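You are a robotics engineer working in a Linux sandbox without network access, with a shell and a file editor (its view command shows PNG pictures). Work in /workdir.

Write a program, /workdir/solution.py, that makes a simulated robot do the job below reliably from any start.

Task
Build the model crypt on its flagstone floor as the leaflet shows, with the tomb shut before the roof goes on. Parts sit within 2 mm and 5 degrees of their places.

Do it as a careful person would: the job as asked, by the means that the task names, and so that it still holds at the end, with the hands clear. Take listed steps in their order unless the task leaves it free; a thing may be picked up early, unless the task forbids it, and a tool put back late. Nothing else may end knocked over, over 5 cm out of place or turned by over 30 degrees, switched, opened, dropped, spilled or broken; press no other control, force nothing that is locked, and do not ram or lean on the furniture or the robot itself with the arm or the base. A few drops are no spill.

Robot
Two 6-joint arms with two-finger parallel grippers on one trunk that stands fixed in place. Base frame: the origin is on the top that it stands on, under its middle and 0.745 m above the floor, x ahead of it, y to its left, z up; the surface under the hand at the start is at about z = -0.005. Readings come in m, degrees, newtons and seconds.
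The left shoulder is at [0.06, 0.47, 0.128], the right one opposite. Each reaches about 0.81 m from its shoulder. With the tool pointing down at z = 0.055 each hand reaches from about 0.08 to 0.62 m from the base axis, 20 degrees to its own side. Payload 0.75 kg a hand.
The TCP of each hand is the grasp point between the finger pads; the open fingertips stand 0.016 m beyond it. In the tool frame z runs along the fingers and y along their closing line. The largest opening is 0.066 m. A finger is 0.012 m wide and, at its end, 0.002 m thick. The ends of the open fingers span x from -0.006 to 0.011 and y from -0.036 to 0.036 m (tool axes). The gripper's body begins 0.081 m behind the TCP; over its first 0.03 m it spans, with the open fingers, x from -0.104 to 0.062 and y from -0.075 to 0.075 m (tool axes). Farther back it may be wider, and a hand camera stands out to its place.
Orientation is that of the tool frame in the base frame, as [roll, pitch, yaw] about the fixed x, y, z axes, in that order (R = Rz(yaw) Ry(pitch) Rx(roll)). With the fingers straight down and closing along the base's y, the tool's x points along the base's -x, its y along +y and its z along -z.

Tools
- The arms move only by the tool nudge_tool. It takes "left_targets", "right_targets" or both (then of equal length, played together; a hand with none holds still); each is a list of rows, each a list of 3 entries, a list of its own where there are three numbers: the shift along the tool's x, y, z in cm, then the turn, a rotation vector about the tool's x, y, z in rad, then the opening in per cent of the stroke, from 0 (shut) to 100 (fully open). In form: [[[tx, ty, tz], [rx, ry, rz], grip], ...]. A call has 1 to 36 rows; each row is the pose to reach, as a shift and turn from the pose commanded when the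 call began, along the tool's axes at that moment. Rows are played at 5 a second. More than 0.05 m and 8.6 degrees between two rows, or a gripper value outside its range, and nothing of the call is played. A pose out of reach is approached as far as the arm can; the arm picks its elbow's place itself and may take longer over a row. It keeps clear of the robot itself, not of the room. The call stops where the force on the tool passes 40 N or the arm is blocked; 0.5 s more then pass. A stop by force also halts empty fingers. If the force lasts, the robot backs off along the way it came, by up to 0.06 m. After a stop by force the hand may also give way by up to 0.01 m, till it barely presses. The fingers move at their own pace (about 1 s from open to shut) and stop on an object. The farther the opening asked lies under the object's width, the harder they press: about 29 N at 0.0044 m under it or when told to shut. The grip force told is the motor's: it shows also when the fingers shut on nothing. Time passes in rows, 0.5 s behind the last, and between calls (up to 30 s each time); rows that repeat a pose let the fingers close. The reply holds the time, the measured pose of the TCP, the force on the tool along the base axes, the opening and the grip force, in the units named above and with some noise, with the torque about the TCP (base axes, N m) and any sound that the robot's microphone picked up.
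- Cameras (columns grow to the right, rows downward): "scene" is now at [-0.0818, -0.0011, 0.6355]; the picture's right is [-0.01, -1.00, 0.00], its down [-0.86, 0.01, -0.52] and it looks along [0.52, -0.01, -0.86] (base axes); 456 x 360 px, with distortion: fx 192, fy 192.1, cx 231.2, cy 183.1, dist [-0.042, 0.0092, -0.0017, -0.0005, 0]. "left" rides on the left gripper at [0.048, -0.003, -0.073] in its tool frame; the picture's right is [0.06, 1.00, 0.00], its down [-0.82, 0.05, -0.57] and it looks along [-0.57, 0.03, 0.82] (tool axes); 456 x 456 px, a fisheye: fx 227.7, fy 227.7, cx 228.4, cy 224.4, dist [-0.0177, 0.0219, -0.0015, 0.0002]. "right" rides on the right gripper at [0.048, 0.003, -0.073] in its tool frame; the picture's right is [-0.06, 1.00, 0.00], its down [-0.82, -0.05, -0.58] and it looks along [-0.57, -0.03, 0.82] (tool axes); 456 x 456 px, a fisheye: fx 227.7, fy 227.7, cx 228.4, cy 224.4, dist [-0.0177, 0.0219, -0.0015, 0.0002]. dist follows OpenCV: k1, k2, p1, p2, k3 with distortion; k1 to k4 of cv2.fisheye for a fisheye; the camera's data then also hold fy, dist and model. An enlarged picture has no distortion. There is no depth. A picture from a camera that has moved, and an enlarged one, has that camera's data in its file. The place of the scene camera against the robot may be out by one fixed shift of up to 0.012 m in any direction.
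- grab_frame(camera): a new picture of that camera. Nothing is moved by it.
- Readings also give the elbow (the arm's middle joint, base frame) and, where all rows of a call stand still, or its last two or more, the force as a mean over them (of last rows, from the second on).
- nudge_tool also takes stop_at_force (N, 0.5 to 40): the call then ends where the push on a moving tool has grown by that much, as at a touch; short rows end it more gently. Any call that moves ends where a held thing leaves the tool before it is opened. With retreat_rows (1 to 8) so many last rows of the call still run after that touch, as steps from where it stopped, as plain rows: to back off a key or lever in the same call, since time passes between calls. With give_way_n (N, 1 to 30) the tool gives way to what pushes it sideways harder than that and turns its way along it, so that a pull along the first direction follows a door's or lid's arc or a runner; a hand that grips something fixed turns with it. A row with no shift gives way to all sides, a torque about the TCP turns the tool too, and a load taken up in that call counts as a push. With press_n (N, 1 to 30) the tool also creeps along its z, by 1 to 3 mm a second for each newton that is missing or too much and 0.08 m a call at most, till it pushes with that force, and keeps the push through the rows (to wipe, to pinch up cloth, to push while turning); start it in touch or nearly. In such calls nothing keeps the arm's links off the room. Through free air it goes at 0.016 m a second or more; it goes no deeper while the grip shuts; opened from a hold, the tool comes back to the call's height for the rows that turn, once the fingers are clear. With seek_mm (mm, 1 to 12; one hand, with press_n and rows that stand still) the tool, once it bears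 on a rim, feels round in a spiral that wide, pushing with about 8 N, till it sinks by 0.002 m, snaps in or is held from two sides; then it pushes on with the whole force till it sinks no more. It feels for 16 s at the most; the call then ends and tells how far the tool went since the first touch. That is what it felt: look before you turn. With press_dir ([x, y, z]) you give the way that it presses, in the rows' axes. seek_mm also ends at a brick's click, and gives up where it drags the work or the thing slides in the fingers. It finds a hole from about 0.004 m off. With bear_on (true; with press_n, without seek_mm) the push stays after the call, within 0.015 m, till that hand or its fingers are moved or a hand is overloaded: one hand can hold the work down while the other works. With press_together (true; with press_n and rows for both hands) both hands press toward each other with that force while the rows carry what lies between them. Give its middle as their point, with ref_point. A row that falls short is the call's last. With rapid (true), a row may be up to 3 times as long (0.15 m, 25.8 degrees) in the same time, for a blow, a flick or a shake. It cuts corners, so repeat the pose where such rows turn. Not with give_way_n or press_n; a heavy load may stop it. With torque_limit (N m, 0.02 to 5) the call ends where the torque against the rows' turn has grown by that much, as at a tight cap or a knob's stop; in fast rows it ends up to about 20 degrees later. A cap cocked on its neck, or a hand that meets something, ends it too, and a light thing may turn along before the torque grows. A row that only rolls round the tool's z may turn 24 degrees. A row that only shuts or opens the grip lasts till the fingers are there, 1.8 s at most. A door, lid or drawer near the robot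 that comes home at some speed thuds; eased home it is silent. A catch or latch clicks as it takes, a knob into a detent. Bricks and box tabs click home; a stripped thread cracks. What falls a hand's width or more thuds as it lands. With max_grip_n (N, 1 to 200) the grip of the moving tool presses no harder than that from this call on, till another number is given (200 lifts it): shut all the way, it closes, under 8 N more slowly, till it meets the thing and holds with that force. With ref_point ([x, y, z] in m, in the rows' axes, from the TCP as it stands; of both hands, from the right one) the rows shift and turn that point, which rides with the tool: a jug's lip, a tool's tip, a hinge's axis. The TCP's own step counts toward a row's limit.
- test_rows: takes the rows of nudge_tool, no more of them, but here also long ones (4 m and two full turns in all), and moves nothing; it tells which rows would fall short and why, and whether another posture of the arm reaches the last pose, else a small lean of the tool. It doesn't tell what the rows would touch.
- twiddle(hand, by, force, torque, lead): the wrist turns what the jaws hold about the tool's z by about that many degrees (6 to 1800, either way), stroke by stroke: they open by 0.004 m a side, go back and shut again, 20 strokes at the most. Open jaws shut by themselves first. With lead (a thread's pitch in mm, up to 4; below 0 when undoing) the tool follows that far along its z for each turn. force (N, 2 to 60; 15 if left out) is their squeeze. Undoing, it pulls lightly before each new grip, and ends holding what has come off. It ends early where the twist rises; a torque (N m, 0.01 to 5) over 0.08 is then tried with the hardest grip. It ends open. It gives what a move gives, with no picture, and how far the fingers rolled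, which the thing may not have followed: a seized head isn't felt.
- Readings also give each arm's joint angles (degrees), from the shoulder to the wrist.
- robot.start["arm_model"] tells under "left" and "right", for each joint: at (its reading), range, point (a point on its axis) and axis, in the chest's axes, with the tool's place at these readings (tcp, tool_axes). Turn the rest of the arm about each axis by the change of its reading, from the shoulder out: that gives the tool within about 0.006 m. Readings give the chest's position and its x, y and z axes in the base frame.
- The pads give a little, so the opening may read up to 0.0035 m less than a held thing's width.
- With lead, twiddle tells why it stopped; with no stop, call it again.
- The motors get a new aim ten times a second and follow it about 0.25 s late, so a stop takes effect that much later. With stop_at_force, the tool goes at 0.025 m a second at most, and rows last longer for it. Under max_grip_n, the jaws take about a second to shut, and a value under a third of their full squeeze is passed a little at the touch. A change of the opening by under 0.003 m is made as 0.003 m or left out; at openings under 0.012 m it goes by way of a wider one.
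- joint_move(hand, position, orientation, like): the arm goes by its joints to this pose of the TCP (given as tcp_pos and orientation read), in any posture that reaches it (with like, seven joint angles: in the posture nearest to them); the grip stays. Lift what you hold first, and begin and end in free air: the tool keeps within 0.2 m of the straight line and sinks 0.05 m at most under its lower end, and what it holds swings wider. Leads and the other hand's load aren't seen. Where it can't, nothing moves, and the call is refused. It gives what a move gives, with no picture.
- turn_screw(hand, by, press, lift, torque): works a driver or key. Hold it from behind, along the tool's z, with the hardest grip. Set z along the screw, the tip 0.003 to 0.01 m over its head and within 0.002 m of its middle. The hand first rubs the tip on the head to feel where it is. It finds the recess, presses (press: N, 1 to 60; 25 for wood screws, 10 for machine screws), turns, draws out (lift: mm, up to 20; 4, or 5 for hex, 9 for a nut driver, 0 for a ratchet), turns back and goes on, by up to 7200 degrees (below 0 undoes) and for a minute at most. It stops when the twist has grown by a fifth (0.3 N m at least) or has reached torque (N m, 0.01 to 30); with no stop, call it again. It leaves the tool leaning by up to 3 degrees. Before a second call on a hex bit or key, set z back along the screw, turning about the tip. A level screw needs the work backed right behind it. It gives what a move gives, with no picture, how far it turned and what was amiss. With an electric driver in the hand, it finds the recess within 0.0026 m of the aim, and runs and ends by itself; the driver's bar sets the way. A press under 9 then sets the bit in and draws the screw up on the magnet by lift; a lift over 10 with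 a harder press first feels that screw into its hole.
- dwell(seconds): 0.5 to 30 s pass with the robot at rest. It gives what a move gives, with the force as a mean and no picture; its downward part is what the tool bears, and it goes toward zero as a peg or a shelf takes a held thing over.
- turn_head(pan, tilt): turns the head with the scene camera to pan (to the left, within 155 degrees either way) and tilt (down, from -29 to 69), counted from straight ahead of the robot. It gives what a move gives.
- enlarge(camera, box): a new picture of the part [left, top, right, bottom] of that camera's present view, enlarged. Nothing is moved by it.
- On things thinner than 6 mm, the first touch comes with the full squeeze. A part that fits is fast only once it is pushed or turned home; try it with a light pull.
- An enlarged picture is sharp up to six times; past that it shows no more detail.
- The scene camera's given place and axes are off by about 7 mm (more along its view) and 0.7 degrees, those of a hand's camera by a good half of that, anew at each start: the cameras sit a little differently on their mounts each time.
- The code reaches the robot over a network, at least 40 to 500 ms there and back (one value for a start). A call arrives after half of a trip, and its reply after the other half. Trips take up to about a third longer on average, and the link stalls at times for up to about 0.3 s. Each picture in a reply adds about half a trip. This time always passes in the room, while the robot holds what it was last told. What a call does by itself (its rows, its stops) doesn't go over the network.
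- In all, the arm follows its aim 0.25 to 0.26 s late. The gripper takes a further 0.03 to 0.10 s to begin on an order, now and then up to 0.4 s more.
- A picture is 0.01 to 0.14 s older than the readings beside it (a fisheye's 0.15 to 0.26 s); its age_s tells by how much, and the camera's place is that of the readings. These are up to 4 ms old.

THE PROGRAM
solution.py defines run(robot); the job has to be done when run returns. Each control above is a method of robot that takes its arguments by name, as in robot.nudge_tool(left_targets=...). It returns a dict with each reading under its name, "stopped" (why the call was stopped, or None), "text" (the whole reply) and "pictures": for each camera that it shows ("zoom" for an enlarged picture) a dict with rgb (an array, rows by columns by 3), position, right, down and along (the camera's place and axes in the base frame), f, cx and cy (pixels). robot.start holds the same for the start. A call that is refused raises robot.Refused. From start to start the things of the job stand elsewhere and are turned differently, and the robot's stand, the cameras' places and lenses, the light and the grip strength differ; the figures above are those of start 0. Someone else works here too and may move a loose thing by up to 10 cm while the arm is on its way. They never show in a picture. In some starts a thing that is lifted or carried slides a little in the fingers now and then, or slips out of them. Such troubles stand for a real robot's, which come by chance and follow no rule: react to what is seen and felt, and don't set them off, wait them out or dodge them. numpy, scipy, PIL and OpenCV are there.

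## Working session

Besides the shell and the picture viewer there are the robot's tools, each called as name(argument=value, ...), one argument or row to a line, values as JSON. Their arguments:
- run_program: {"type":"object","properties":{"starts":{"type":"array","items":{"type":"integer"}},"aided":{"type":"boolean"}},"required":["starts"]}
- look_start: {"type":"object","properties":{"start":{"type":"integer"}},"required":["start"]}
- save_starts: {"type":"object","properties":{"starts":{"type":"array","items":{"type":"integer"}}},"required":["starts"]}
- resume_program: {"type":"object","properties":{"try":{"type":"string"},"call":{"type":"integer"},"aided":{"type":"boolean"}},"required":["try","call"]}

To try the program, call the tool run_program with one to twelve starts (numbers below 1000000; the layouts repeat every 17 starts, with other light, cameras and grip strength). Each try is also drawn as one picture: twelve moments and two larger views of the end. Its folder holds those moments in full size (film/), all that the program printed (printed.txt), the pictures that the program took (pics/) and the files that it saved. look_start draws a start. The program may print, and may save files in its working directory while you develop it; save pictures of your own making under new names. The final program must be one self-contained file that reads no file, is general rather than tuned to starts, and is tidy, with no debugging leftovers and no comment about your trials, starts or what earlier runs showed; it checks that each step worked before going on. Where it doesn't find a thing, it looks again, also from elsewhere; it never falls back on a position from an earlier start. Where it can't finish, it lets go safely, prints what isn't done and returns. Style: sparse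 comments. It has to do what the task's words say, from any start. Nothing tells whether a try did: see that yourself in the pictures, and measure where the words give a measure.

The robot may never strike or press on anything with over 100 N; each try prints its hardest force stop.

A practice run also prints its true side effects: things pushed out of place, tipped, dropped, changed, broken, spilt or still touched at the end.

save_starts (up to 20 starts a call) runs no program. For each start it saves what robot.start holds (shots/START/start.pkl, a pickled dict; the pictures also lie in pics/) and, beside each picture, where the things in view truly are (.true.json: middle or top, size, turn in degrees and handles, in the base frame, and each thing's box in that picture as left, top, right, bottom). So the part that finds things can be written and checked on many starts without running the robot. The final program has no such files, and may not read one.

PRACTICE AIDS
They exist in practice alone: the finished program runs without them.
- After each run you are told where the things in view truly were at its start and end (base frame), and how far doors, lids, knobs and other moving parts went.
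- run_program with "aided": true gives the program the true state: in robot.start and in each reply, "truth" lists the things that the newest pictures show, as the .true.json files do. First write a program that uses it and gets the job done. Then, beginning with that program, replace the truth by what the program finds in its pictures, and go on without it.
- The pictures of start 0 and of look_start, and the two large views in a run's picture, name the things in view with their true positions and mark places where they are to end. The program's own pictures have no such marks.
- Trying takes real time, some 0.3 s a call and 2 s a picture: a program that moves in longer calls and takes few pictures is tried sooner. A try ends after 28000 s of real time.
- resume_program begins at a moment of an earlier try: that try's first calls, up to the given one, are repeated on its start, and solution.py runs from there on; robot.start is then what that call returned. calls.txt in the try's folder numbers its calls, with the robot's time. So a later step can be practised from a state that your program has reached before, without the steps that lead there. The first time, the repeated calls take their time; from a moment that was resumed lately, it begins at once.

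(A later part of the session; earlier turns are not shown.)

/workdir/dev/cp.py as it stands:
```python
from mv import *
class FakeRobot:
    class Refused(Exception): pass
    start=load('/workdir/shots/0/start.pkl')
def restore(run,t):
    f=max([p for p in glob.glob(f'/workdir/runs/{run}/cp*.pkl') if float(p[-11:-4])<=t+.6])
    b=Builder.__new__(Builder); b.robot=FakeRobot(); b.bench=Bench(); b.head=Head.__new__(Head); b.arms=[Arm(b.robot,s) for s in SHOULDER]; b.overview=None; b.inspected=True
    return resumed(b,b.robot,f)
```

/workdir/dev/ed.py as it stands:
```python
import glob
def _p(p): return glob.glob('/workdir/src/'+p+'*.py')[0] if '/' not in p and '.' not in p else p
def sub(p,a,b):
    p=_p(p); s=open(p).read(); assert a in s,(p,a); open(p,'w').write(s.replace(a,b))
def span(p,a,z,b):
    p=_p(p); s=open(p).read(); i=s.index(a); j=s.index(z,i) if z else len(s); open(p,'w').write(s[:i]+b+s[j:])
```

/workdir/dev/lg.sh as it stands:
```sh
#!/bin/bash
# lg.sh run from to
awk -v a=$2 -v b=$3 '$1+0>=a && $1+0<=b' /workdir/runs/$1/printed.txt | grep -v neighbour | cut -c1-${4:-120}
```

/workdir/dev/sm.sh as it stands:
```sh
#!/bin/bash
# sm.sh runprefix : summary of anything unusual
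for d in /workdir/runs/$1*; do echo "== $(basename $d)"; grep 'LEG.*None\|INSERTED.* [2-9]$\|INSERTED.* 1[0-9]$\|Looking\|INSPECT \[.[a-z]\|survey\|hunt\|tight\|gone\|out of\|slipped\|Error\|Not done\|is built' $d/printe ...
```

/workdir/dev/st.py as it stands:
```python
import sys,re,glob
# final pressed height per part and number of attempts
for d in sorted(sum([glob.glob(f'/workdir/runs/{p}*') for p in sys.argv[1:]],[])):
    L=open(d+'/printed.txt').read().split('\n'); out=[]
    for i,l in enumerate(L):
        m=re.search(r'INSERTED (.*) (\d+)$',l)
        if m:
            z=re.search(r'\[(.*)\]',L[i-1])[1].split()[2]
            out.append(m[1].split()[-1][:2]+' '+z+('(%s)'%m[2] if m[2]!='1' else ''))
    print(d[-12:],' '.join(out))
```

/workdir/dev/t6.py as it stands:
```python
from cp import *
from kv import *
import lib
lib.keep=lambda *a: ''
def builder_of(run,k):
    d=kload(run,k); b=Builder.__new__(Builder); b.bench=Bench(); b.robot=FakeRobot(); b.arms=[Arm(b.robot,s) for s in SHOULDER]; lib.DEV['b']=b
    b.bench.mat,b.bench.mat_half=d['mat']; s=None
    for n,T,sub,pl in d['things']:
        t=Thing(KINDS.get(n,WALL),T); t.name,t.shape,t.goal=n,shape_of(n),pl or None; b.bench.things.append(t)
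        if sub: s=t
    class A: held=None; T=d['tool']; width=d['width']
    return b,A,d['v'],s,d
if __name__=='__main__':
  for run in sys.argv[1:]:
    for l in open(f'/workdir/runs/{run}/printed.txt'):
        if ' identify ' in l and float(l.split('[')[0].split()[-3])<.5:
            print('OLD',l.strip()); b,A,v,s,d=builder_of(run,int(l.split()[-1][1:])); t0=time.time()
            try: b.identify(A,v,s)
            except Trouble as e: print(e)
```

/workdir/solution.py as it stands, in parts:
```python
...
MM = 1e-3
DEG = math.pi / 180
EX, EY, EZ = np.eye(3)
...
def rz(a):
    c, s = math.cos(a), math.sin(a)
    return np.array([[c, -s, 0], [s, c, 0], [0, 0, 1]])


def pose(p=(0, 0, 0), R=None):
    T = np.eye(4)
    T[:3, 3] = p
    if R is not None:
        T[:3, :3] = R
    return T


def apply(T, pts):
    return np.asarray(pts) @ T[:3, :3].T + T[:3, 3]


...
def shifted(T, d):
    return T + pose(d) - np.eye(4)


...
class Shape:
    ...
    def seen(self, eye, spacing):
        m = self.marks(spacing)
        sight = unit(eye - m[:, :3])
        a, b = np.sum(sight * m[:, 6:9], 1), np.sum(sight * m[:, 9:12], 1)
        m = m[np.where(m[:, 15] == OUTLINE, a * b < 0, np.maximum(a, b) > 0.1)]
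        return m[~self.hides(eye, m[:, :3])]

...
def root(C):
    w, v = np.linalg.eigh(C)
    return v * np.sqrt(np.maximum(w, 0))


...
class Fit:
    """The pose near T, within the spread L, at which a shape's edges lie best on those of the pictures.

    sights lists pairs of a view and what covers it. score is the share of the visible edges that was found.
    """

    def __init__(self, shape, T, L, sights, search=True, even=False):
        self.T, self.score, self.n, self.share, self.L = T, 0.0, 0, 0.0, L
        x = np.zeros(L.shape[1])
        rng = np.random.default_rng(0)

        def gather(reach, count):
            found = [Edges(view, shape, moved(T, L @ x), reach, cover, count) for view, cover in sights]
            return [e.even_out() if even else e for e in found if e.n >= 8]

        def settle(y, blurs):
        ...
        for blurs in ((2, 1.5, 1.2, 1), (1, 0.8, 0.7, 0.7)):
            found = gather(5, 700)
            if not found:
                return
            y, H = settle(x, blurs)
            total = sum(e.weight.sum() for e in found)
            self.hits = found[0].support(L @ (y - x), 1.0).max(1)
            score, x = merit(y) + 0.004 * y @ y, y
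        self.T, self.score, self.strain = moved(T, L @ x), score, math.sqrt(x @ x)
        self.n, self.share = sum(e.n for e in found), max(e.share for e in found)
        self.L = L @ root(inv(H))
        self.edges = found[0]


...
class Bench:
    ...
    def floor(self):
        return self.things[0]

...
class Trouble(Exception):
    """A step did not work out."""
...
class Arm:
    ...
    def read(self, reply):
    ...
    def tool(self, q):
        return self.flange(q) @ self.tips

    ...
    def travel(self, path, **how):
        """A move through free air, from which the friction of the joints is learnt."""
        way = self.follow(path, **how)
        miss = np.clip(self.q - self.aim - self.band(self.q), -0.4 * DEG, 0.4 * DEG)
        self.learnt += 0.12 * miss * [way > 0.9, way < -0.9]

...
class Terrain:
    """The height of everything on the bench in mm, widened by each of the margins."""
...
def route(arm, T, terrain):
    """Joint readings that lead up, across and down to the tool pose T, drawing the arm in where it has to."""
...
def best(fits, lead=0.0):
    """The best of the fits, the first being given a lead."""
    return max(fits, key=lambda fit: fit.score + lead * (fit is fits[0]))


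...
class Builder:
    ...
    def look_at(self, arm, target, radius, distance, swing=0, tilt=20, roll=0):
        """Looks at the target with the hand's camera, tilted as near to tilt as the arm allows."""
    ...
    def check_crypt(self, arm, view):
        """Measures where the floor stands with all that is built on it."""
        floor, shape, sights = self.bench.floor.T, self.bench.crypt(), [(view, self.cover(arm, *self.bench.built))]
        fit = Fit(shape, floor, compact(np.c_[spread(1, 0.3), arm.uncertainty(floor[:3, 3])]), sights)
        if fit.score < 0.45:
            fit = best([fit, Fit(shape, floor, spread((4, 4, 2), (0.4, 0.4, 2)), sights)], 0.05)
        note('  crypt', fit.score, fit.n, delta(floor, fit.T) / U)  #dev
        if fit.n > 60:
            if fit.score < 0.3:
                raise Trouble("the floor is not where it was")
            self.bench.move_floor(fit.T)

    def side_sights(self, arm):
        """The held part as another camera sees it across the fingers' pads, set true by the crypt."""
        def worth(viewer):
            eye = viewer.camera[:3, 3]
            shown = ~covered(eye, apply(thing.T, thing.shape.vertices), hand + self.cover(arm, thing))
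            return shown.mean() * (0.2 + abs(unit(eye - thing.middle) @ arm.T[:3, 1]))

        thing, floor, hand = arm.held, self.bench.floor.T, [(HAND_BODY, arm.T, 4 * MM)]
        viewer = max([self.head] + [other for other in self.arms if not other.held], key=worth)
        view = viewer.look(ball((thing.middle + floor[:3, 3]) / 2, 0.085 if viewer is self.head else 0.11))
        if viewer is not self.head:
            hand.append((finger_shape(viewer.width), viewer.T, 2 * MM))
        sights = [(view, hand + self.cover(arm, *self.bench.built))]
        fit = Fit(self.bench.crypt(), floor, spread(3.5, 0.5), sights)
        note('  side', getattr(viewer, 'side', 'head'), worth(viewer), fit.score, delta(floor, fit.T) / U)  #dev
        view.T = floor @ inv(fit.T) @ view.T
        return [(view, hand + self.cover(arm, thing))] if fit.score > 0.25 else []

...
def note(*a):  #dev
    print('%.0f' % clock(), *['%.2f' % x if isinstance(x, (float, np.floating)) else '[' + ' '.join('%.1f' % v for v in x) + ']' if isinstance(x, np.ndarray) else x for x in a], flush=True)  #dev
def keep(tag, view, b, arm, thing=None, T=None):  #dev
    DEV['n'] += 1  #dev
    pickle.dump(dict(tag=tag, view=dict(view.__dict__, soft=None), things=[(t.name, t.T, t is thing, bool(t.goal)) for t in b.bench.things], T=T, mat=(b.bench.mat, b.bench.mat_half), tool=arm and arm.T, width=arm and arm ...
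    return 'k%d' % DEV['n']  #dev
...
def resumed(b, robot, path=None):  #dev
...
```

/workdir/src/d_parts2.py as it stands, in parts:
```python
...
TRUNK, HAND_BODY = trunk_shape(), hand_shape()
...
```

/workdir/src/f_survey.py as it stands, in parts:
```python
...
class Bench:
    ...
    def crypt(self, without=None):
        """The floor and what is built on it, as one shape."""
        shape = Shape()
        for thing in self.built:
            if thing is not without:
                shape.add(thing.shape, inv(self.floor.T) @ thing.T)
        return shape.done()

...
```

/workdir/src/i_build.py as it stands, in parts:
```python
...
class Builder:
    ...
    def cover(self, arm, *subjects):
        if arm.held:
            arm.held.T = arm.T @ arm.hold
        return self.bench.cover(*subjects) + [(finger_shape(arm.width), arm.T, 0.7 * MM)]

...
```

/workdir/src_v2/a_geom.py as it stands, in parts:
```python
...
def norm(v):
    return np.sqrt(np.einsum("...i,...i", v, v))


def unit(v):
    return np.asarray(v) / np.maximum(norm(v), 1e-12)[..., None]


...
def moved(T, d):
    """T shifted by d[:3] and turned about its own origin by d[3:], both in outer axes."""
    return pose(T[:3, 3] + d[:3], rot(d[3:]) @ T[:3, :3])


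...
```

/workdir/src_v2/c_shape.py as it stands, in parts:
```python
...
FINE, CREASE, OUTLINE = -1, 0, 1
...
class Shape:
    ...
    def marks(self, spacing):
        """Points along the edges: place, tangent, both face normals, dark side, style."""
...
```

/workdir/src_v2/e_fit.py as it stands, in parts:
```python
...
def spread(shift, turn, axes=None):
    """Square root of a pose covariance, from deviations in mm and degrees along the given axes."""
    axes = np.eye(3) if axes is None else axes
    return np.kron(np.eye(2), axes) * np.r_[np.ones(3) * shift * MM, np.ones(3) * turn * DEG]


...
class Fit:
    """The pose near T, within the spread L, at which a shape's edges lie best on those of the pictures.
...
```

```bash
cd /workdir && rm -rf src_v3; cp -r src src_v3; bash dev/sm.sh 025 | grep -v "survey k[0-9]* {} \[\]\|INSERTED.* 2$" | cut -c1-110 | uniq -c | cut -c6- | head -70; python3 dev/st.py 023 025
```

```text
 1 == 025_start107
 1 13 survey k1 {} [('brazier', 0.44), ('brazier', 0.41)]
 1 821 LEG right brazier to None 6.36 [28.4 30.0]
 1 909 INSERTED brazier 3
 1 The crypt is built.
 1 == 025_start110
 1 8 survey k1 {} [('door wall', 0.45)]
 1 276 INSERTED pillar 7
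 1 302 LEG left pillar to None 6.54 [20.4 20.0]
 1 Looking again: the pillar is not where it was
 1 314 gone pillar 0.27 1.00
 1 314 survey k69 {} [('door wall', 0.45)]
 1 323 LEG left pillar to None 3.67 [8.8 10.0]
 1 368 route is tight 55.00 35
 1 397 INSERTED pillar 3
 1 580 LEG right window wall to None 2.64 [9.8 10.0]
 1 Looking again: the floor is not where it was
 1 The crypt is built.
 1 == 025_start111
 1 484 LEG right window wall to None 2.59 [0.7 0.0]
 1 The crypt is built.
 1 == 025_start113
 1 The crypt is built.
 1 == 025_start117
 1 298 route is tight 34.29 30
 1 576 LEG left plain wall to None 2.60 [1.1 0.0]
 1 The crypt is built.
 1 == 025_start118
 1 369 LEG right pillar to None 3.36 [1.5 0.0]
 1 889 INSPECT ['pillar'] k166
 1 The crypt is built.
023_start106 to 0.0(2) we 0.5 li 0.2 pi -0.7 pi -0.6 pi -0.1(2) pi -0.2(2) pi -0.3 pi -0.6(2) wa 0.3 wa -0.0 wa 0.2 wa -0.1 wa -0.6 wa -0.8 ro -0.7 ba -0.3 ba 0.4 br 1.1 br 1.6
023_start107 to -0.3 we -0.1(2) li -0.0 pi 0.0(2) pi 0.1 pi -0.6 pi -0.1 pi -0.6(2) pi -0.3 wa 0.0 wa -0.6 wa -0.0 wa -0.3 wa -0.9 wa -0.7 ro -0.6 ba -0.2 ba -0.2 br 0.3
023_start108 to -0.2 we 0.2 li 0.4 pi -1.3 pi 0.1(4) pi -0.1 pi -0.3 pi 0.2 pi 0.4 wa -0.3 wa -0.8 wa 0.2 wa 0.3 wa -0.9 wa -1.1 ro -0.8 ba -0.3 ba -0.1 br 1.2 br 0.9
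023_start109 to -0.2 we 0.8 li 0.6 pi -0.1 pi 0.2 pi 0.1 pi -0.1 pi -0.4(2) pi 0.2(7) wa 0.0 wa -0.3 wa -0.1 wa -0.0 wa -0.1 wa -0.0 ro -0.7 ba 1.3 ba -0.1 br 0.3 br 0.8(2)
023_start114 to -0.1 we 0.5 li 0.3 pi 0.1 pi -0.0 pi -0.5 pi 0.7 pi 0.2 pi 0.6 wa 0.4 wa 0.2 wa 0.5 wa -0.1 wa 0.5 wa -0.1 ro -0.6 ba 1.6 ba -0.1 br 1.3 br 1.4
025_start107 to -0.5 we 0.1 li 0.7 pi -0.4 pi 0.2 pi -0.7 pi -0.2 pi -0.4 pi 0.2 wa 0.2 wa -0.6 wa 0.0 wa -0.0 wa -0.4 wa -0.1 ro -1.1 ba -0.4 ba 0.2 br 0.5 br 1.3(3)
025_start110 to -0.1 we 0.5(2) li 0.1 pi -0.7 pi -0.3(7) pi 0.1 pi -0.6(3) pi -0.3 pi -0.3 wa 0.2 wa -0.7 wa 0.2 wa -0.3(2) wa -1.0 wa -0.2 ro -0.9 ba -0.8 ba 0.4(2) br 0.9 br 1.6
025_start111 to 0.5 we 0.6 li 0.9 pi -0.2 pi 0.2 pi -0.2(2) pi -0.2 pi 0.1 pi -0.1 wa -0.1 wa 0.1 wa -0.4 wa 0.1 wa -0.5 wa -0.6 ro -0.1(2) ba 0.8 ba 1.0 br 1.6 br 1.2
025_start113 to 0.2 we 0.6 li 0.5 pi -0.3 pi -0.0 pi -0.4(2) pi 0.1 pi 0.2 pi 0.2 wa 0.1 wa 0.0(2) wa 0.1 wa 0.4 wa -0.5 wa -0.2 ro -0.7 ba 1.5 ba 0.2 br 0.9 br 1.2
025_start117 to 0.1 we 0.3 li 0.6 pi -0.1(2) pi 0.5 pi 0.2 pi 0.2 pi 0.4 pi 0.1 wa 0.4 wa 0.1 wa -0.1 wa 0.3 wa -0.2 wa -0.0 ro -1.1 ba -0.0 ba 0.4 br 1.0 br 0.3
025_start118 to -0.7 we 0.4 li 0.4 pi -0.3 pi 0.2 pi 0.4 pi -0.0 pi 0.4 pi 0.1 wa -0.1 wa -0.1(2) wa 0.5 wa -0.1 wa -0.4 wa 0.5 ro -0.6 ba 0.5 ba 0.4 br 0.4 br 0.8
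```

View /workdir/runs/025_start110/film.png

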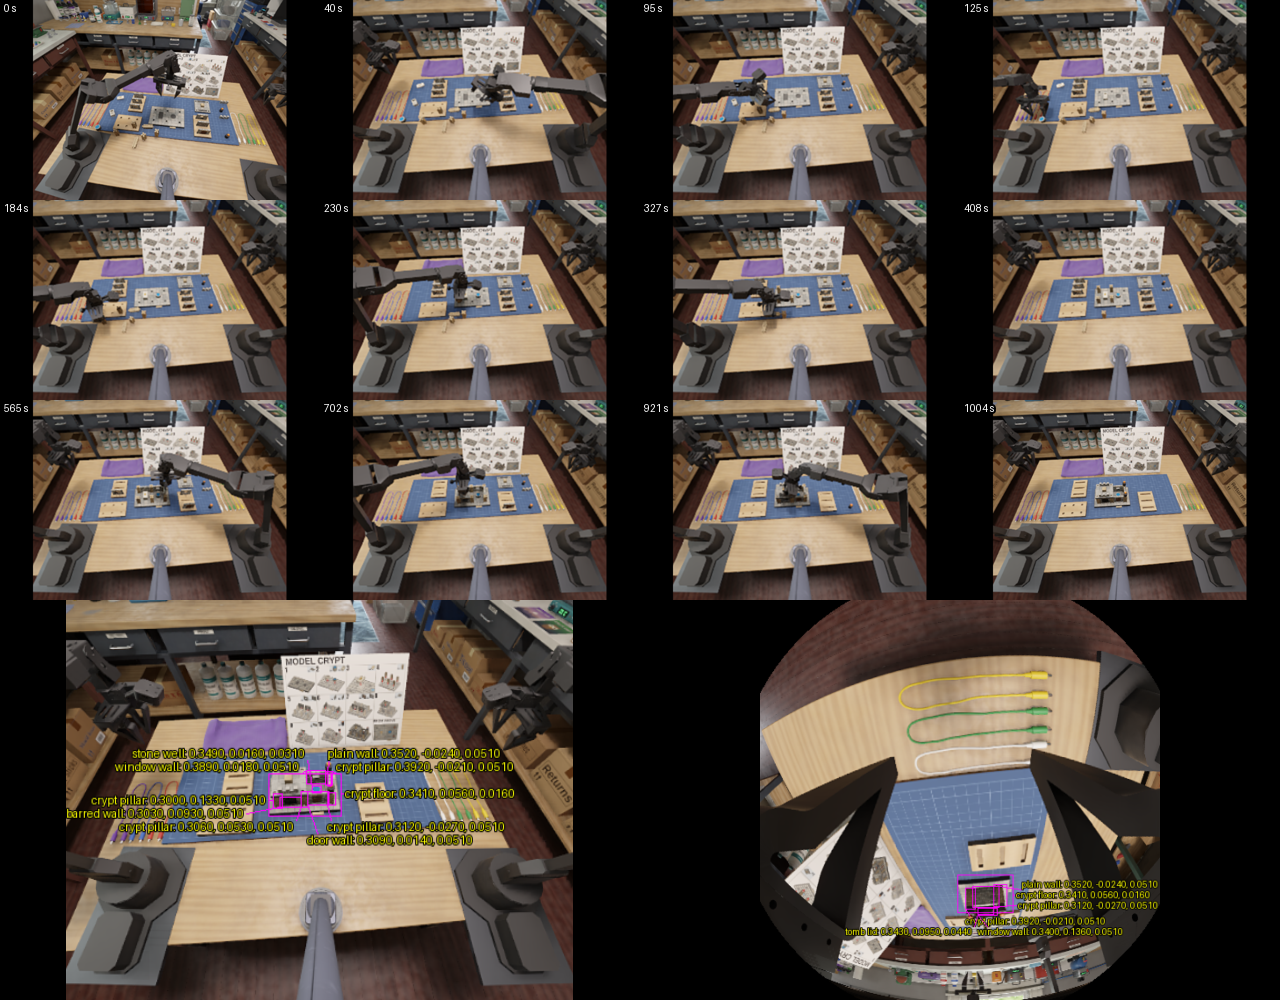

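```bash
cd /workdir && cat > dev/exp10.py <<'E'
def _run(robot):
    b=Builder(robot); b=resumed(b,robot)
    for a in b.arms: a.read(robot.start); a.aim=None
    a=b.arms[1]; F=b.bench.floor.T; seen={}
    real=robot.enlarge
    class R:
        def __getattr__(s,n): return getattr(robot,n)
        def enlarge(s,**k):
            r=real(**k)
            for t in r.get('truth',[]): seen[(t['name'],tuple(t['centre']))]=t
            return r
    a.robot=R()
    for p,sw,tilt in (((80,-40,60),0,50),((80,40,60),0,50),((-40,-40,75),0,30),((-40,40,75),0,30)):
        v=b.look_at(a,apply(F,np.array(p)*MM),.03,.15,sw,tilt); keep('x',v,b,a)
    fl=[t for t in seen.values() if 'floor' in t['name']][0]; G=pose(fl['centre'],rz(fl['yaw']*DEG))@pose([0,.005,.008])
    for t in seen.values():
        if 'wall' not in t['name'] and 'pillar' not in t['name']: print(t['name'],apply(inv(G),t['centre'])/MM,{k:v for k,v in t.items() if k in('size','yaw','tilt')})
E
cat src/*.py dev/exp10.py > solution.py; cp $(ls runs/025_start110/cp*.pkl | tail -1) dev/resume.pkl; tail -1 runs/025_start110/calls.txt; bash dev/lg.sh 025_start110 240 277 130 | grep -v "crypt\|side\|lower\|hold"; grep -B12 -A3 "floor is not where" runs/025_start110/printed.txt | cut -c1-120
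```

```text
750 1003.6 s nudge_tool
243   hover 2 [-0.2 -0.5 0.6] [-0.6 0.2 0.3 -0.0 0.1 0.1]
244   seat 8.13 7.97 [-0.1 -1.5 8.1 -0.6 -0.3 0.1]
254   hover 6 [0.0 -0.8 0.0] [-0.3 0.9 1.6 -0.0 -0.0 0.1]
255   seat 8.13 8.00 [1.4 -0.7 8.1 -0.6 -0.1 0.1]
259   hover 2 [-0.4 0.1 -0.8] [-0.6 0.8 1.9 -0.0 -0.0 0.0]
260   seat 8.05 7.95 [-0.8 -0.9 8.0 -0.4 -0.2 -0.7]
264   hover 1 [-0.7 -0.3 0.1] [-0.3 0.9 1.9 -0.1 -0.0 0.1]
264   seat 8.18 8.08 [1.5 -2.6 8.1 -0.3 -0.3 -0.6]
271   hover 3 [-0.1 0.2 1.4] [0.3 0.0 1.2 -0.1 -0.1 -0.0]
272   seat 3.14 3.01 [-0.0 0.8 3.1 -0.7 -0.1 -0.3]
274   seat -0.02 -0.04 [0.2 0.1 -0.0 -0.1 0.1 -0.2]
276 INSERTED pillar 7
768   side head 0.58 0.55 [0.5 0.3 0.1 0.2 -0.0 -0.0]
768   hold 0.59 [58.8 58.6 58.7] 0.70 [-0.1 -0.1 -0.1 0.0 -0.2 -0.0] k177 k178
768   seat 5.85 5.36 [-1.1 -0.6 5.3 0.4 0.2 -0.1]
770   crypt 0.34 700 [0.0 0.1 -0.2 0.1 0.1 -0.1]
770   side head 0.58 0.55 [0.4 0.2 0.3 0.1 -0.1 0.1]
770   hold 0.58 [58.1 58.2 58.2] 0.70 [-0.0 -0.0 -0.0 0.0 -0.0 0.0] k179 k180
770   seated pillar 0.00 0.00 0.00 [0.0 0.0 0.0] 0.00
770   seated pillar 0.00 0.00 0.00 [0.0 0.0 0.0] 0.00
770   seated pillar 0.41 0.41 0.48 [0.4 0.2 0.6] 0.21
770   seated pillar 0.32 0.32 0.47 [0.1 0.0 1.0] 0.00
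777   hover 5 [-0.6 -0.5 1.8] [0.8 0.7 2.1 0.3 -0.0 -0.0]
778   crypt 0.26 700 [-0.1 -0.2 0.0 0.1 -0.1 -0.1]
Looking again: the floor is not where it was
789 recheck floor 0.52 [0.9 0.1 -0.0 0.1 -0.2 0.1]
789 survey k181 {} []
804   hold 0.61 [60.6 60.7 60.7] 0.69 [-0.1 0.1 0.1 -0.0 -0.1 -0.1] k182
```

resume_program(
  try="025_start110",
  call=750,
  aided=true,
)

```text
start 110: the program ran to its end; ended at 1019 s after 15 calls; force stops 0; side effects: none; picture: runs/026_start110/film.png
truly, at the start (base frame, m): crypt floor middle [0.341, 0.056, 0.016], turned -86.0 degrees; crypt pillar middle [0.171, 0.318, 0.034], turned 116.0 degrees; crypt pillar middle [0.209, 0.093, 0.043], turned 87.0 degrees; crypt pillar middle [0.23, 0.231, 0.05], turned -86.0 degrees; crypt pillar middle [0.25, 0.157, 0.018], turned -170.0 degrees; crypt pillar middle [0.146, 0.201, 0.009], turned 90.0 degrees; crypt pillar middle [0.177, 0.158, 0.034], turned 70.0 degrees; plain wall middle [0.464, 0.281, 0.041], turned -86.0 degrees; window wall middle [0.367, -0.158, 0.041], turned -86.0 degrees; window wall middle [0.414, 0.277, 0.041], turned -86.0 degrees; plain wall middle [0.317, -0.162, 0.041], turned -86.0 degrees; barred wall middle [0.364, 0.273, 0.041], turned -86.0 degrees; door wall middle [0.267, -0.166, 0.041], turned -86.0 degrees; stone tomb middle [0.301, 0.412, 0.018], turned -55.0 degrees; tomb lid middle [0.44, 0.415, 0.018], turned -156.0 degrees; stone well middle [0.183, 0.448, 0.019], turned -3.0 degrees
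truly, at the end (base frame, m): crypt floor middle [0.341, 0.056, 0.016], turned -86.0 degrees; crypt pillar middle [0.38, 0.139, 0.051], turned 94.0 degrees; crypt pillar middle [0.312, -0.027, 0.051], turned 95.0 degrees; crypt pillar middle [0.3, 0.133, 0.051], turned -86.0 degrees; crypt pillar middle [0.386, 0.059, 0.051], turned 4.0 degrees; crypt pillar middle [0.392, -0.021, 0.051], turned -86.0 degrees; crypt pillar middle [0.306, 0.053, 0.051], turned 94.0 degrees; window wall middle [0.34, 0.136, 0.051], turned 4.0 degrees; window wall middle [0.389, 0.018, 0.051], turned -85.0 degrees; plain wall middle [0.352, -0.024, 0.051], turned -176.0 degrees; barred wall middle [0.303, 0.093, 0.051], turned -86.0 degrees; door wall middle [0.309, 0.014, 0.051], turned -85.0 degrees; stone tomb middle [0.343, 0.095, 0.03], turned -86.0 degrees; stone well middle [0.349, 0.016, 0.031], turned -145.0 degrees; crypt roof middle [0.343, 0.096, 0.098], turned 94.0 degrees; crypt parapet middle [0.303, 0.094, 0.097], turned 94.0 degrees
5. -8.] {'size': [0.22, 0.15, 0.016], 'yaw': -86.0, 'tilt': 0}
stone tomb [-38.8  -0.3   6. ] {'size': [0.026, 0.046, 0.02], 'yaw': -86.0, 'tilt': 0}
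tomb lid [-38.8  -0.3  20. ] {'size': [0.028, 0.048, 0.019], 'yaw': -86.0, 'tilt': 0}
stone well [40.5  0.2  7. ] {'size': [0.032, 0.032, 0.022], 'yaw': -145.0, 'tilt': 0}
crypt roof [-39.8  -0.2  74. ] {'size': [0.104, 0.104, 0.036], 'yaw': 94.0, 'tilt': 0}
crypt parapet [-40.6 -40.3  73. ] {'size': [0.056, 0.012, 0.025], 'yaw': 94.0, 'tilt': 0}
```

```bash
cd /workdir && head -5 runs/026_start110/printed.txt | cut -c1-150; cd dev; rm -f ../pics/a.png; python3 kv.py 026_start110 1 2 1 2 -3 -4
```

```text
crypt floor [ 0. -5. -8.] {'size': [0.22, 0.15, 0.016], 'yaw': -86.0, 'tilt': 0}
stone tomb [-38.8  -0.3   6. ] {'size': [0.026, 0.046, 0.02], 'yaw': -86.0, 'tilt': 0}
tomb lid [-38.8  -0.3  20. ] {'size': [0.028, 0.048, 0.019], 'yaw': -86.0, 'tilt': 0}
stone well [40.5  0.2  7. ] {'size': [0.032, 0.032, 0.022], 'yaw': -145.0, 'tilt': 0}
crypt roof [-39.8  -0.2  74. ] {'size': [0.104, 0.104, 0.036], 'yaw': 94.0, 'tilt': 0}
```

View /workdir/pics/a.png

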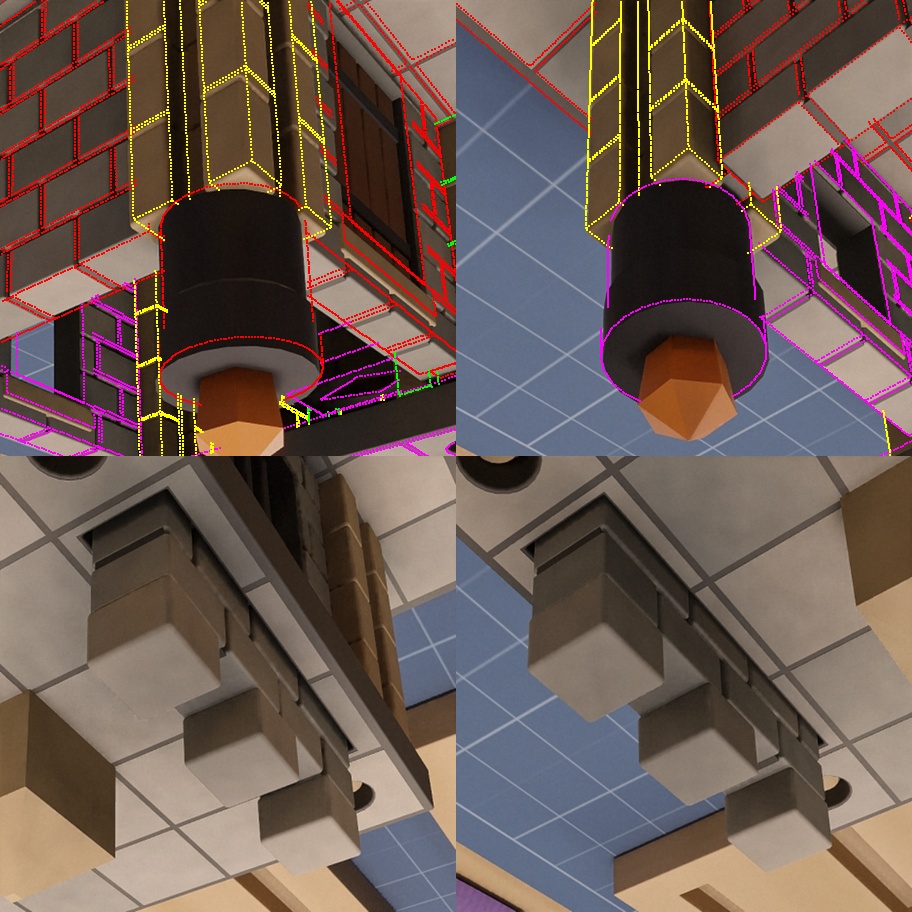

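```bash
cd /workdir/dev; cat ../runs/02[35]*/printed.txt | awk '$2=="crypt"{print $3}' | sort -n | head -30 | tr '\n' ' '; echo; cat ../runs/02[35]*/printed.txt | awk '$2=="side"{print $5}' | sort -n | head -30 | tr '\n' ' '; echo;  cat ../runs/02[35]*/printed.txt | awk '$2=="hold"{print $3}' | sort -n | head -30 | tr '\n' ' '; echo; cat ../runs/02[35]*/printed.txt | awk '$2=="down"{print $4}' | sort -n | head -20 | tr '\n' ' '; echo; cat ../runs/02[35]*/printed.txt | awk '$2=="cal"{print $4}' | sort -n | head -20 | tr '\n' ' '; echo; cat > t5.py <<'E'
from t6 import *
rng=np.random.default_rng(1); out=[]
for run in ('025_start110','025_start111'):
  for k in range(3,170,4):
    b,A,v,s,d=builder_of(run,k)
    if d['tag']!='hold' or norm(v.T[:3,3]-A.T[:3,3])>.12: continue
    T=moved(b.bench.floor.T,np.r_[rng.normal(size=2)*.035,0,0,0,rng.normal()*.05])
    f=Fit(b.bench.crypt(),T,spread((4, 4, 2), (0.4, 0.4, 2)),[(v,b.cover(A,*b.bench.built))]); out.append(f.score)
print(np.sort(out))
E
timeout 500 python3 t5.py
```

```text
is is is is is is is is is 0.26 0.33 0.34 0.34 0.35 0.35 0.36 0.36 0.37 0.38 0.38 0.38 0.38 0.38 0.39 0.39 0.39 0.39 0.39 0.40 0.40 
0.43 0.44 0.44 0.44 0.44 0.44 0.44 0.44 0.45 0.45 0.45 0.46 0.47 0.47 0.47 0.47 0.47 0.48 0.48 0.48 0.48 0.48 0.48 0.48 0.48 0.48 0.48 0.49 0.49 0.49 
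0.39 0.40 0.41 0.41 0.41 0.42 0.42 0.42 0.42 0.42 0.42 0.42 0.43 0.43 0.43 0.43 0.43 0.43 0.43 0.43 0.43 0.44 0.44 0.44 0.44 0.44 0.44 0.44 0.44 0.44 
0.36 0.36 0.38 0.39 0.42 0.42 0.42 0.43 0.44 0.44 0.45 0.45 0.45 0.45 0.46 0.46 0.46 0.46 0.47 0.47 
0.44 0.45 0.45 0.46 0.46 0.46 0.47 0.47 0.48 0.48 0.48 0.49 0.49 0.50 0.50 0.50 0.50 0.50 0.50 0.50 
[0.12 0.2  0.21 0.22 0.23 0.25 0.25 0.27 0.3  0.33 0.34 0.35 0.36 0.42 0.43 0.43 0.43 0.45 0.46 0.46 0.48 0.48 0.51 0.53 0.55 0.59 0.61 0.61 0.66 0.67 0.68 0.68 0.7  0.71 0.74 0.74 0.76 0.82 0.86]
```

```bash
cd /workdir/dev; cat > t5.py <<'E'
from t6 import *
rng=np.random.default_rng(1); out={}
def main(f):
    if not f.n: return 0,0,0
    w=f.edges.weight*(f.edges.marks[:,15]!=FINE); return f.score,w@f.hits/(w.sum()+1e-9),w.sum()
for run in ('025_start110','025_start111','025_start107'):
  for k in range(3,168,3):
    b,A,v,s,d=builder_of(run,k)
    if d['tag']!='hold': continue
    side=norm(v.T[:3,3]-A.T[:3,3])>.12; cov=b.cover(A,*b.bench.built)+[(HAND_BODY,A.T,4*MM)]*int(side)
    for wrong in (0,1):
        T=moved(b.bench.floor.T,wrong*np.r_[unit(rng.normal(size=2))*rng.uniform(.02,.1),0,0,0,rng.normal()*.03])
        f=Fit(b.bench.crypt(),T,spread(3.5,.5) if side else spread((4, 4, 2), (0.4, 0.4, 2)) if wrong else spread(1,.3),[(v,cov)]); out.setdefault((bool(side),wrong),[]).append((*main(f),f.n))
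for k in sorted(out): print(k,len(out[k]),'\n',np.percentile(out[k],[0,5,25,50,75,95,100],axis=0).T)
E
timeout 550 python3 t5.py | sed 's/  */ /g'
```

```text
(False, 0) 66 
 [[ 0. 0.47 0.58 0.65 0.79 0.85 0.86]
 [ 0. 0.46 0.53 0.58 0.64 0.8 0.86]
 [ 0. 63.17 157.38 252.08 267.92 310.72 371.55]
 [ 0. 624.75 700. 700. 700. 700. 700. ]]
(False, 1) 66 
 [[ 0.07 0.12 0.21 0.31 0.46 0.7 0.74]
 [ 0.02 0.02 0.09 0.12 0.17 0.24 0.34]
 [ 12. 45.29 155.13 234.94 290.45 342.13 374.83]
 [ 44. 163. 681.25 700. 700. 700. 700. ]]
(True, 0) 66 
 [[ 0.43 0.44 0.53 0.57 0.6 0.65 0.71]
 [ 0.47 0.52 0.6 0.63 0.67 0.76 0.8 ]
 [122.52 137.83 210.93 279.85 309.73 352.87 384.77]
 [700. 700. 700. 700. 700. 700. 700. ]]
(True, 1) 66 
 [[ 0.11 0.12 0.15 0.2 0.24 0.35 0.37]
 [ 0.09 0.12 0.15 0.17 0.21 0.26 0.34]
 [107.56 132.1 217.98 280.68 311.03 377.42 394.41]
 [700. 700. 700. 700. 700. 700. 700. ]]
```

```bash
cd /workdir/dev && cat > e1.py <<'E'
from ed import *
sub('e',"score is the share of the visible edges that was found.\n","score is the share of the visible edges that was found;\n    sureness leaves out the fine joints, which also match one stone farther on.\n")
sub('e',"self.T, self.score, self.n, self.share, self.L = T, 0.0, 0, 0.0, L","self.T, self.L, self.score, self.sureness, self.share, self.n = T, L, 0.0, 0.0, 0.0, 0")
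sub('e',"        self.T, self.score, self.strain = moved(T, L @ x), score, math.sqrt(x @ x)\n","        self.T, self.L, self.score, self.edges = moved(T, L @ x), L @ root(inv(H)), score, found[0]\n")
sub('e',"        self.L = L @ root(inv(H))\n        self.edges = found[0]\n","        bold = self.edges.weight * (self.edges.marks[:, 15] != FINE)\n        self.sureness = (bold @ self.hits + 8) / (bold.sum() + 20)\n")
sub('i',"            if fit.score < 0.3:\n                raise Trouble(\"the floor is not","            if fit.sureness < 0.27:\n                raise Trouble(\"the floor is not")
sub('i',"        if fit.score < 0.45:\n            fit = best([fit, Fit(shape, floor","        if min(fit.score, fit.sureness) < 0.45:\n            fit = best([fit, Fit(shape, floor")
sub('i',"note('  crypt', fit.score, fit.n","note('  crypt', fit.score, fit.sureness, fit.n")
sub('i',"if fit.score > 0.25 else []","if fit.sureness > 0.37 else []")
E
python3 e1.py; grep -n "\.strain" ../src/*.py; cat > mishap.py <<'E'
MIS={'rng':np.random.default_rng(),'seen':[],'n':0}
ODDS={'wall':.25,'pillar':.1,'tomb':.4,'well':.4,'lid':.5,'roof':.5,'battlement':.3,'brazier':.3}
def mishap(b,leg):
    rng,arm,t=MIS['rng'],leg.arm,leg.thing
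    if not leg.goal or leg.goal in MIS['seen']: return
    MIS['seen'].append(leg.goal)
    if rng.random()>ODDS[t.kind.name]: return
    path=route(arm,shifted(leg.end@inv(arm.hold),EZ*(leg.goal.entry+.012)),Terrain(b.bench,[t]))
    k=int(rng.uniform(.15,.95)*len(path))
    arm.travel(path[:max(k-3,1)],rest=0)
    note('MISHAP',t.name,apply(arm.tool(path[k])@arm.hold,t.shape.middle)/MM)
    arm.travel(path[max(k-3,1):k+1],opening=arm.width+5*MM,rest=3)
    raise Trouble('mishap')
E
cd ..; cat src/*.py dev/mishap.py > solution.py; sed -i 's/LEG.\*None/MISHAP\\|LEG.*None/' dev/sm.sh
```

```text
(no output)
```

run_program(
  starts=[119,123,128,130],
)

```text
start 119: the program ran to its end; ended at 2579 s after 1135 calls; force stops 0; side effects: none; picture: runs/027_start119/film.png
truly, at the start (base frame, m): crypt floor middle [0.428, 0.026, 0.015], turned 89.0 degrees; crypt pillar middle [0.286, 0.022, 0.043], turned 66.0 degrees; crypt pillar middle [0.143, 0.215, 0.008], turned -32.0 degrees; crypt pillar middle [0.24, -0.036, 0.043], turned -88.0 degrees; crypt pillar middle [0.282, 0.321, 0.05], turned -88.0 degrees; crypt pillar middle [0.24, 0.136, 0.017], turned 36.0 degrees; crypt pillar middle [0.184, 0.104, 0.034], turned 97.0 degrees; plain wall middle [0.467, 0.255, 0.04], turned -88.0 degrees; window wall middle [0.351, -0.179, 0.04], turned -88.0 degrees; window wall middle [0.418, 0.254, 0.04], turned -88.0 degrees; plain wall middle [0.301, -0.18, 0.04], turned -88.0 degrees; barred wall middle [0.368, 0.252, 0.04], turned -88.0 degrees; door wall middle [0.251, -0.182, 0.04], turned -88.0 degrees; stone tomb middle [0.323, 0.386, 0.017], turned -88.0 degrees; tomb lid middle [0.47, 0.43, 0.017], turned -170.0 degrees; stone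 well middle [0.099, 0.324, 0.009], turned 124.0 degrees
truly, at the end (base frame, m): crypt floor middle [0.428, 0.026, 0.015], turned 89.0 degrees; crypt pillar middle [0.286, 0.022, 0.043], turned 66.0 degrees; crypt pillar middle [0.143, 0.215, 0.008], turned -32.0 degrees; crypt pillar middle [0.24, -0.036, 0.043], turned -88.0 degrees; crypt pillar middle [0.282, 0.321, 0.05], turned -88.0 degrees; crypt pillar middle [0.24, 0.136, 0.017], turned 36.0 degrees; crypt pillar middle [0.184, 0.104, 0.034], turned 97.0 degrees; plain wall middle [0.467, 0.255, 0.04], turned -88.0 degrees; window wall middle [0.351, -0.179, 0.04], turned -88.0 degrees; window wall middle [0.418, 0.254, 0.04], turned -88.0 degrees; plain wall middle [0.301, -0.18, 0.04], turned -88.0 degrees; barred wall middle [0.368, 0.252, 0.04], turned -88.0 degrees; door wall middle [0.251, -0.182, 0.04], turned -88.0 degrees; stone tomb middle [0.422, -0.015, 0.029], turned 89.0 degrees; tomb lid middle [0.435, 0.012, 0.035], turned -97.0 degrees; stone well middle [0.424, 0.065, 0.03], turned -66.0 degrees
4.0] k279 {'lid': 1} 0.51
2538 hunt [140.0 190.0 4.0] k280 {'lid': 1} 0.51
2549 hunt [480.0 -380.0 4.0] k281 {'lid': 1} 0.51
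2555 hunt [310.0 -380.0 4.0] k282 {'lid': 1} 0.51
2567 hunt [480.0 380.0 4.0] k283 {'lid': 1} 0.51
2572 hunt [310.0 380.0 4.0] k284 {'lid': 1} 0.51
Looking again: no way is found to the lid
Not done: lid, pillar, pillar, pillar, pillar, pillar, pillar, plain wall, window wall, window wall, plain wall, barred wall, door wall, roof, battlement, battlement, brazier, brazier

start 123: the program ran to its end; ended at 3099 s after 1506 calls; force stops 0; side effects: none; picture: runs/027_start123/film.png
truly, at the start (base frame, m): crypt floor middle [0.407, 0.009, 0.007], turned -99.0 degrees; crypt pillar middle [0.179, 0.167, 0.025], turned -97.0 degrees; crypt pillar middle [0.144, 0.237, 0.0], turned -112.0 degrees; crypt pillar middle [0.225, -0.026, 0.034], turned -155.0 degrees; crypt pillar middle [0.152, 0.104, 0.0], turned 64.0 degrees; crypt pillar middle [0.246, 0.001, 0.009], turned 62.0 degrees; crypt pillar middle [0.214, 0.091, 0.009], turned -14.0 degrees; plain wall middle [0.47, 0.22, 0.032], turned -86.0 degrees; window wall middle [0.368, -0.217, 0.032], turned -86.0 degrees; window wall middle [0.42, 0.217, 0.032], turned -86.0 degrees; plain wall middle [0.318, -0.22, 0.032], turned -86.0 degrees; barred wall middle [0.37, 0.214, 0.032], turned -86.0 degrees; door wall middle [0.268, -0.224, 0.032], turned -86.0 degrees; stone tomb middle [0.322, 0.371, 0.009], turned -3.0 degrees; tomb lid middle [0.417, 0.325, 0.009], turned -19.0 degrees; stone well middle [0.046, 0.26, 0.001], turned -21.0 degrees
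truly, at the end (base frame, m): crypt floor middle [0.407, 0.009, 0.007], turned -99.0 degrees; crypt pillar middle [0.463, 0.081, 0.042], turned -9.0 degrees; crypt pillar middle [0.451, 0.002, 0.042], turned 81.0 degrees; crypt pillar middle [0.36, -0.065, 0.042], turned -99.0 degrees; crypt pillar middle [0.439, -0.077, 0.042], turned 169.0 degrees; crypt pillar middle [0.372, 0.014, 0.042], turned -8.0 degrees; crypt pillar middle [0.384, 0.094, 0.042], turned 81.0 degrees; plain wall middle [0.457, 0.041, 0.042], turned 81.0 degrees; window wall middle [0.445, -0.037, 0.042], turned 81.0 degrees; window wall middle [0.424, 0.088, 0.042], turned -9.0 degrees; plain wall middle [0.399, -0.071, 0.042], turned 172.0 degrees; barred wall middle [0.378, 0.054, 0.042], turned -99.0 degrees; door wall middle [0.366, -0.025, 0.042], turned 81.0 degrees; stone tomb middle [0.418, 0.047, 0.021], turned 81.0 degrees; tomb lid middle [0.421, 0.072, 0.03], turned -99.0 degrees; stone well middle [0.406, -0.032, 0.022], turned 156.0 degrees
38 hunt [480.0 -190.0 4.0] k375 {'lid': 1} 0.49
3043 hunt [310.0 -190.0 4.0] k376 {'lid': 1} 0.49
3054 hunt [140.0 190.0 4.0] k377 {'lid': 1} 0.49
3061 hunt [480.0 380.0 4.0] k378 {'lid': 1} 0.49
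3067 hunt [310.0 380.0 4.0] k379 {'lid': 1} 0.49
3078 hunt [140.0 -190.0 4.0] k380 {'lid': 1} 0.49
3085 hunt [480.0 -380.0 4.0] k381 {'lid': 1} 0.49
3091 hunt [310.0 -380.0 4.0] k382 {'lid': 1} 0.49
Looking again: no way is found to the lid
Not done: lid, roof, battlement, battlement, brazier, brazier

start 128: the program ran to its end; ended at 1668 s after 725 calls; force stops 0; side effects: none; picture: runs/027_start128/film.png
truly, at the start (base frame, m): crypt floor middle [0.32, 0.026, 0.012], turned -93.0 degrees; crypt pillar middle [0.148, 0.128, 0.005], turned -122.0 degrees; crypt pillar middle [0.2, 0.278, 0.039], turned -95.0 degrees; crypt pillar middle [0.204, -0.061, 0.039], turned -156.0 degrees; crypt pillar middle [0.287, 0.173, 0.039], turned 179.0 degrees; crypt pillar middle [0.291, 0.263, 0.046], turned -93.0 degrees; crypt pillar middle [0.173, 0.165, 0.03], turned 106.0 degrees; plain wall middle [0.472, 0.233, 0.037], turned -93.0 degrees; window wall middle [0.318, -0.189, 0.037], turned -93.0 degrees; window wall middle [0.422, 0.236, 0.037], turned -93.0 degrees; plain wall middle [0.268, -0.186, 0.037], turned -93.0 degrees; barred wall middle [0.373, 0.239, 0.037], turned -93.0 degrees; door wall middle [0.219, -0.183, 0.037], turned -93.0 degrees; stone tomb middle [0.325, 0.414, 0.014], turned -77.0 degrees; tomb lid middle [0.438, 0.34, 0.013], turned 111.0 degrees; stone well middle [0.245, 0.424, 0.015], turned 108.0 degrees
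truly, at the end (base frame, m): crypt floor middle [0.32, 0.026, 0.012], turned -93.0 degrees; crypt pillar middle [0.148, 0.128, 0.005], turned -122.0 degrees; crypt pillar middle [0.2, 0.278, 0.039], turned -95.0 degrees; crypt pillar middle [0.204, -0.061, 0.039], turned -156.0 degrees; crypt pillar middle [0.287, 0.173, 0.039], turned 179.0 degrees; crypt pillar middle [0.291, 0.263, 0.046], turned -93.0 degrees; crypt pillar middle [0.173, 0.165, 0.03], turned 106.0 degrees; plain wall middle [0.476, 0.233, 0.037], turned -93.0 degrees; window wall middle [0.318, -0.189, 0.037], turned -93.0 degrees; window wall middle [0.421, 0.236, 0.037], turned -93.0 degrees; plain wall middle [0.268, -0.186, 0.037], turned -93.0 degrees; barred wall middle [0.372, 0.239, 0.037], turned -93.0 degrees; door wall middle [0.219, -0.183, 0.037], turned -93.0 degrees; stone tomb middle [0.328, 0.065, 0.026], turned -93.0 degrees; tomb lid middle [0.45, 0.255, 0.035], turned 87.0 degrees; stone well middle [0.323, -0.014, 0.027], turned 88.0 degrees
 2.9 -0.2 0.0 -0.3]
1645 cal left 0.67 [2.9 1.3 0.6 0.1 0.0 0.1]
1656 cal left 0.61 [0.7 0.2 -0.2 -0.0 -0.1 0.0]
1661 cal left 0.61 [0.6 0.2 0.0 0.0 0.0 0.1]
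1661 tips 0.79 [-1.7 0.2 1.1] [-16.4 9.1 1.2 -0.0 0.0 0.2 -1.1 0.2 -0.4 3.1 -1.7 -0.6 0.9 -3.8 -3.9 -0.1 -0.0 0.0]
Looking again: no way is found to the lid
Not done: lid, pillar, pillar, pillar, pillar, pillar, pillar, plain wall, window wall, window wall, plain wall, barred wall, door wall, roof, battlement, battlement, brazier, brazier

start 130: the program ran to its end; ended at 1311 s after 830 calls; force stops 0; side effects: none; picture: runs/027_start130/film.png
truly, at the start (base frame, m): crypt floor middle [0.342, 0.019, 0.011], turned -87.0 degrees; crypt pillar middle [0.125, 0.254, 0.004], turned 84.0 degrees; crypt pillar middle [0.148, 0.163, 0.004], turned -104.0 degrees; crypt pillar middle [0.233, 0.04, 0.038], turned -9.0 degrees; crypt pillar middle [0.193, 0.275, 0.038], turned 174.0 degrees; crypt pillar middle [0.209, 0.096, 0.038], turned -100.0 degrees; crypt pillar middle [0.213, -0.006, 0.038], turned 34.0 degrees; plain wall middle [0.469, 0.242, 0.036], turned -87.0 degrees; window wall middle [0.365, -0.195, 0.036], turned -87.0 degrees; window wall middle [0.419, 0.239, 0.036], turned -87.0 degrees; plain wall middle [0.315, -0.198, 0.036], turned -87.0 degrees; barred wall middle [0.369, 0.236, 0.036], turned -87.0 degrees; door wall middle [0.265, -0.201, 0.036], turned -87.0 degrees; stone tomb middle [0.337, 0.341, 0.013], turned -153.0 degrees; tomb lid middle [0.389, 0.411, 0.013], turned 87.0 degrees; stone well middle [0.05, 0.316, 0.005], turned 99.0 degrees
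truly, at the end (base frame, m): crypt floor middle [0.343, 0.019, 0.011], turned -87.0 degrees; crypt pillar middle [0.312, -0.063, 0.046], turned -87.0 degrees; crypt pillar middle [0.387, 0.021, 0.046], turned -87.0 degrees; crypt pillar middle [0.307, 0.016, 0.046], turned 3.0 degrees; crypt pillar middle [0.383, 0.101, 0.046], turned -177.0 degrees; crypt pillar middle [0.303, 0.097, 0.046], turned -87.0 degrees; crypt pillar middle [0.392, -0.058, 0.046], turned 93.0 degrees; plain wall middle [0.385, 0.061, 0.046], turned -87.0 degrees; window wall middle [0.343, 0.099, 0.046], turned -177.0 degrees; window wall middle [0.39, -0.018, 0.046], turned -86.0 degrees; plain wall middle [0.353, -0.061, 0.046], turned -176.0 degrees; barred wall middle [0.305, 0.056, 0.046], turned -87.0 degrees; door wall middle [0.31, -0.024, 0.046], turned -87.0 degrees; stone tomb middle [0.345, 0.058, 0.025], turned -87.0 degrees; tomb lid middle [0.345, 0.058, 0.039], turned -87.0 degrees; stone well middle [0.35, -0.021, 0.026], turned -87.0 degrees
] -0.13
1304   seated pillar 0.00 0.00 0.00 [0.0 0.0 0.0] 0.00
1304   seated brazier 0.60 0.60 1.00 [0.5 0.1 0.1] -0.08
1304   seated tomb 0.00 0.00 0.00 [0.0 0.0 0.0] 0.00
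1304   seated lid 0.00 0.00 0.00 [0.0 0.0 0.0] 0.00
1304   seated pillar 0.24 0.24 0.38 [0.3 0.1 1.0] -0.05
1304   seated window wall 0.00 0.00 0.00 [0.0 0.0 0.0] 0.00
1304   seated barred wall 0.45 0.45 0.02 [0.1 0.0 0.2] -0.00
1304   seated brazier 0.73 0.73 1.00 [0.4 0.3 0.1] 0.36
1304 INSPECT [] k194
The crypt is built.
```

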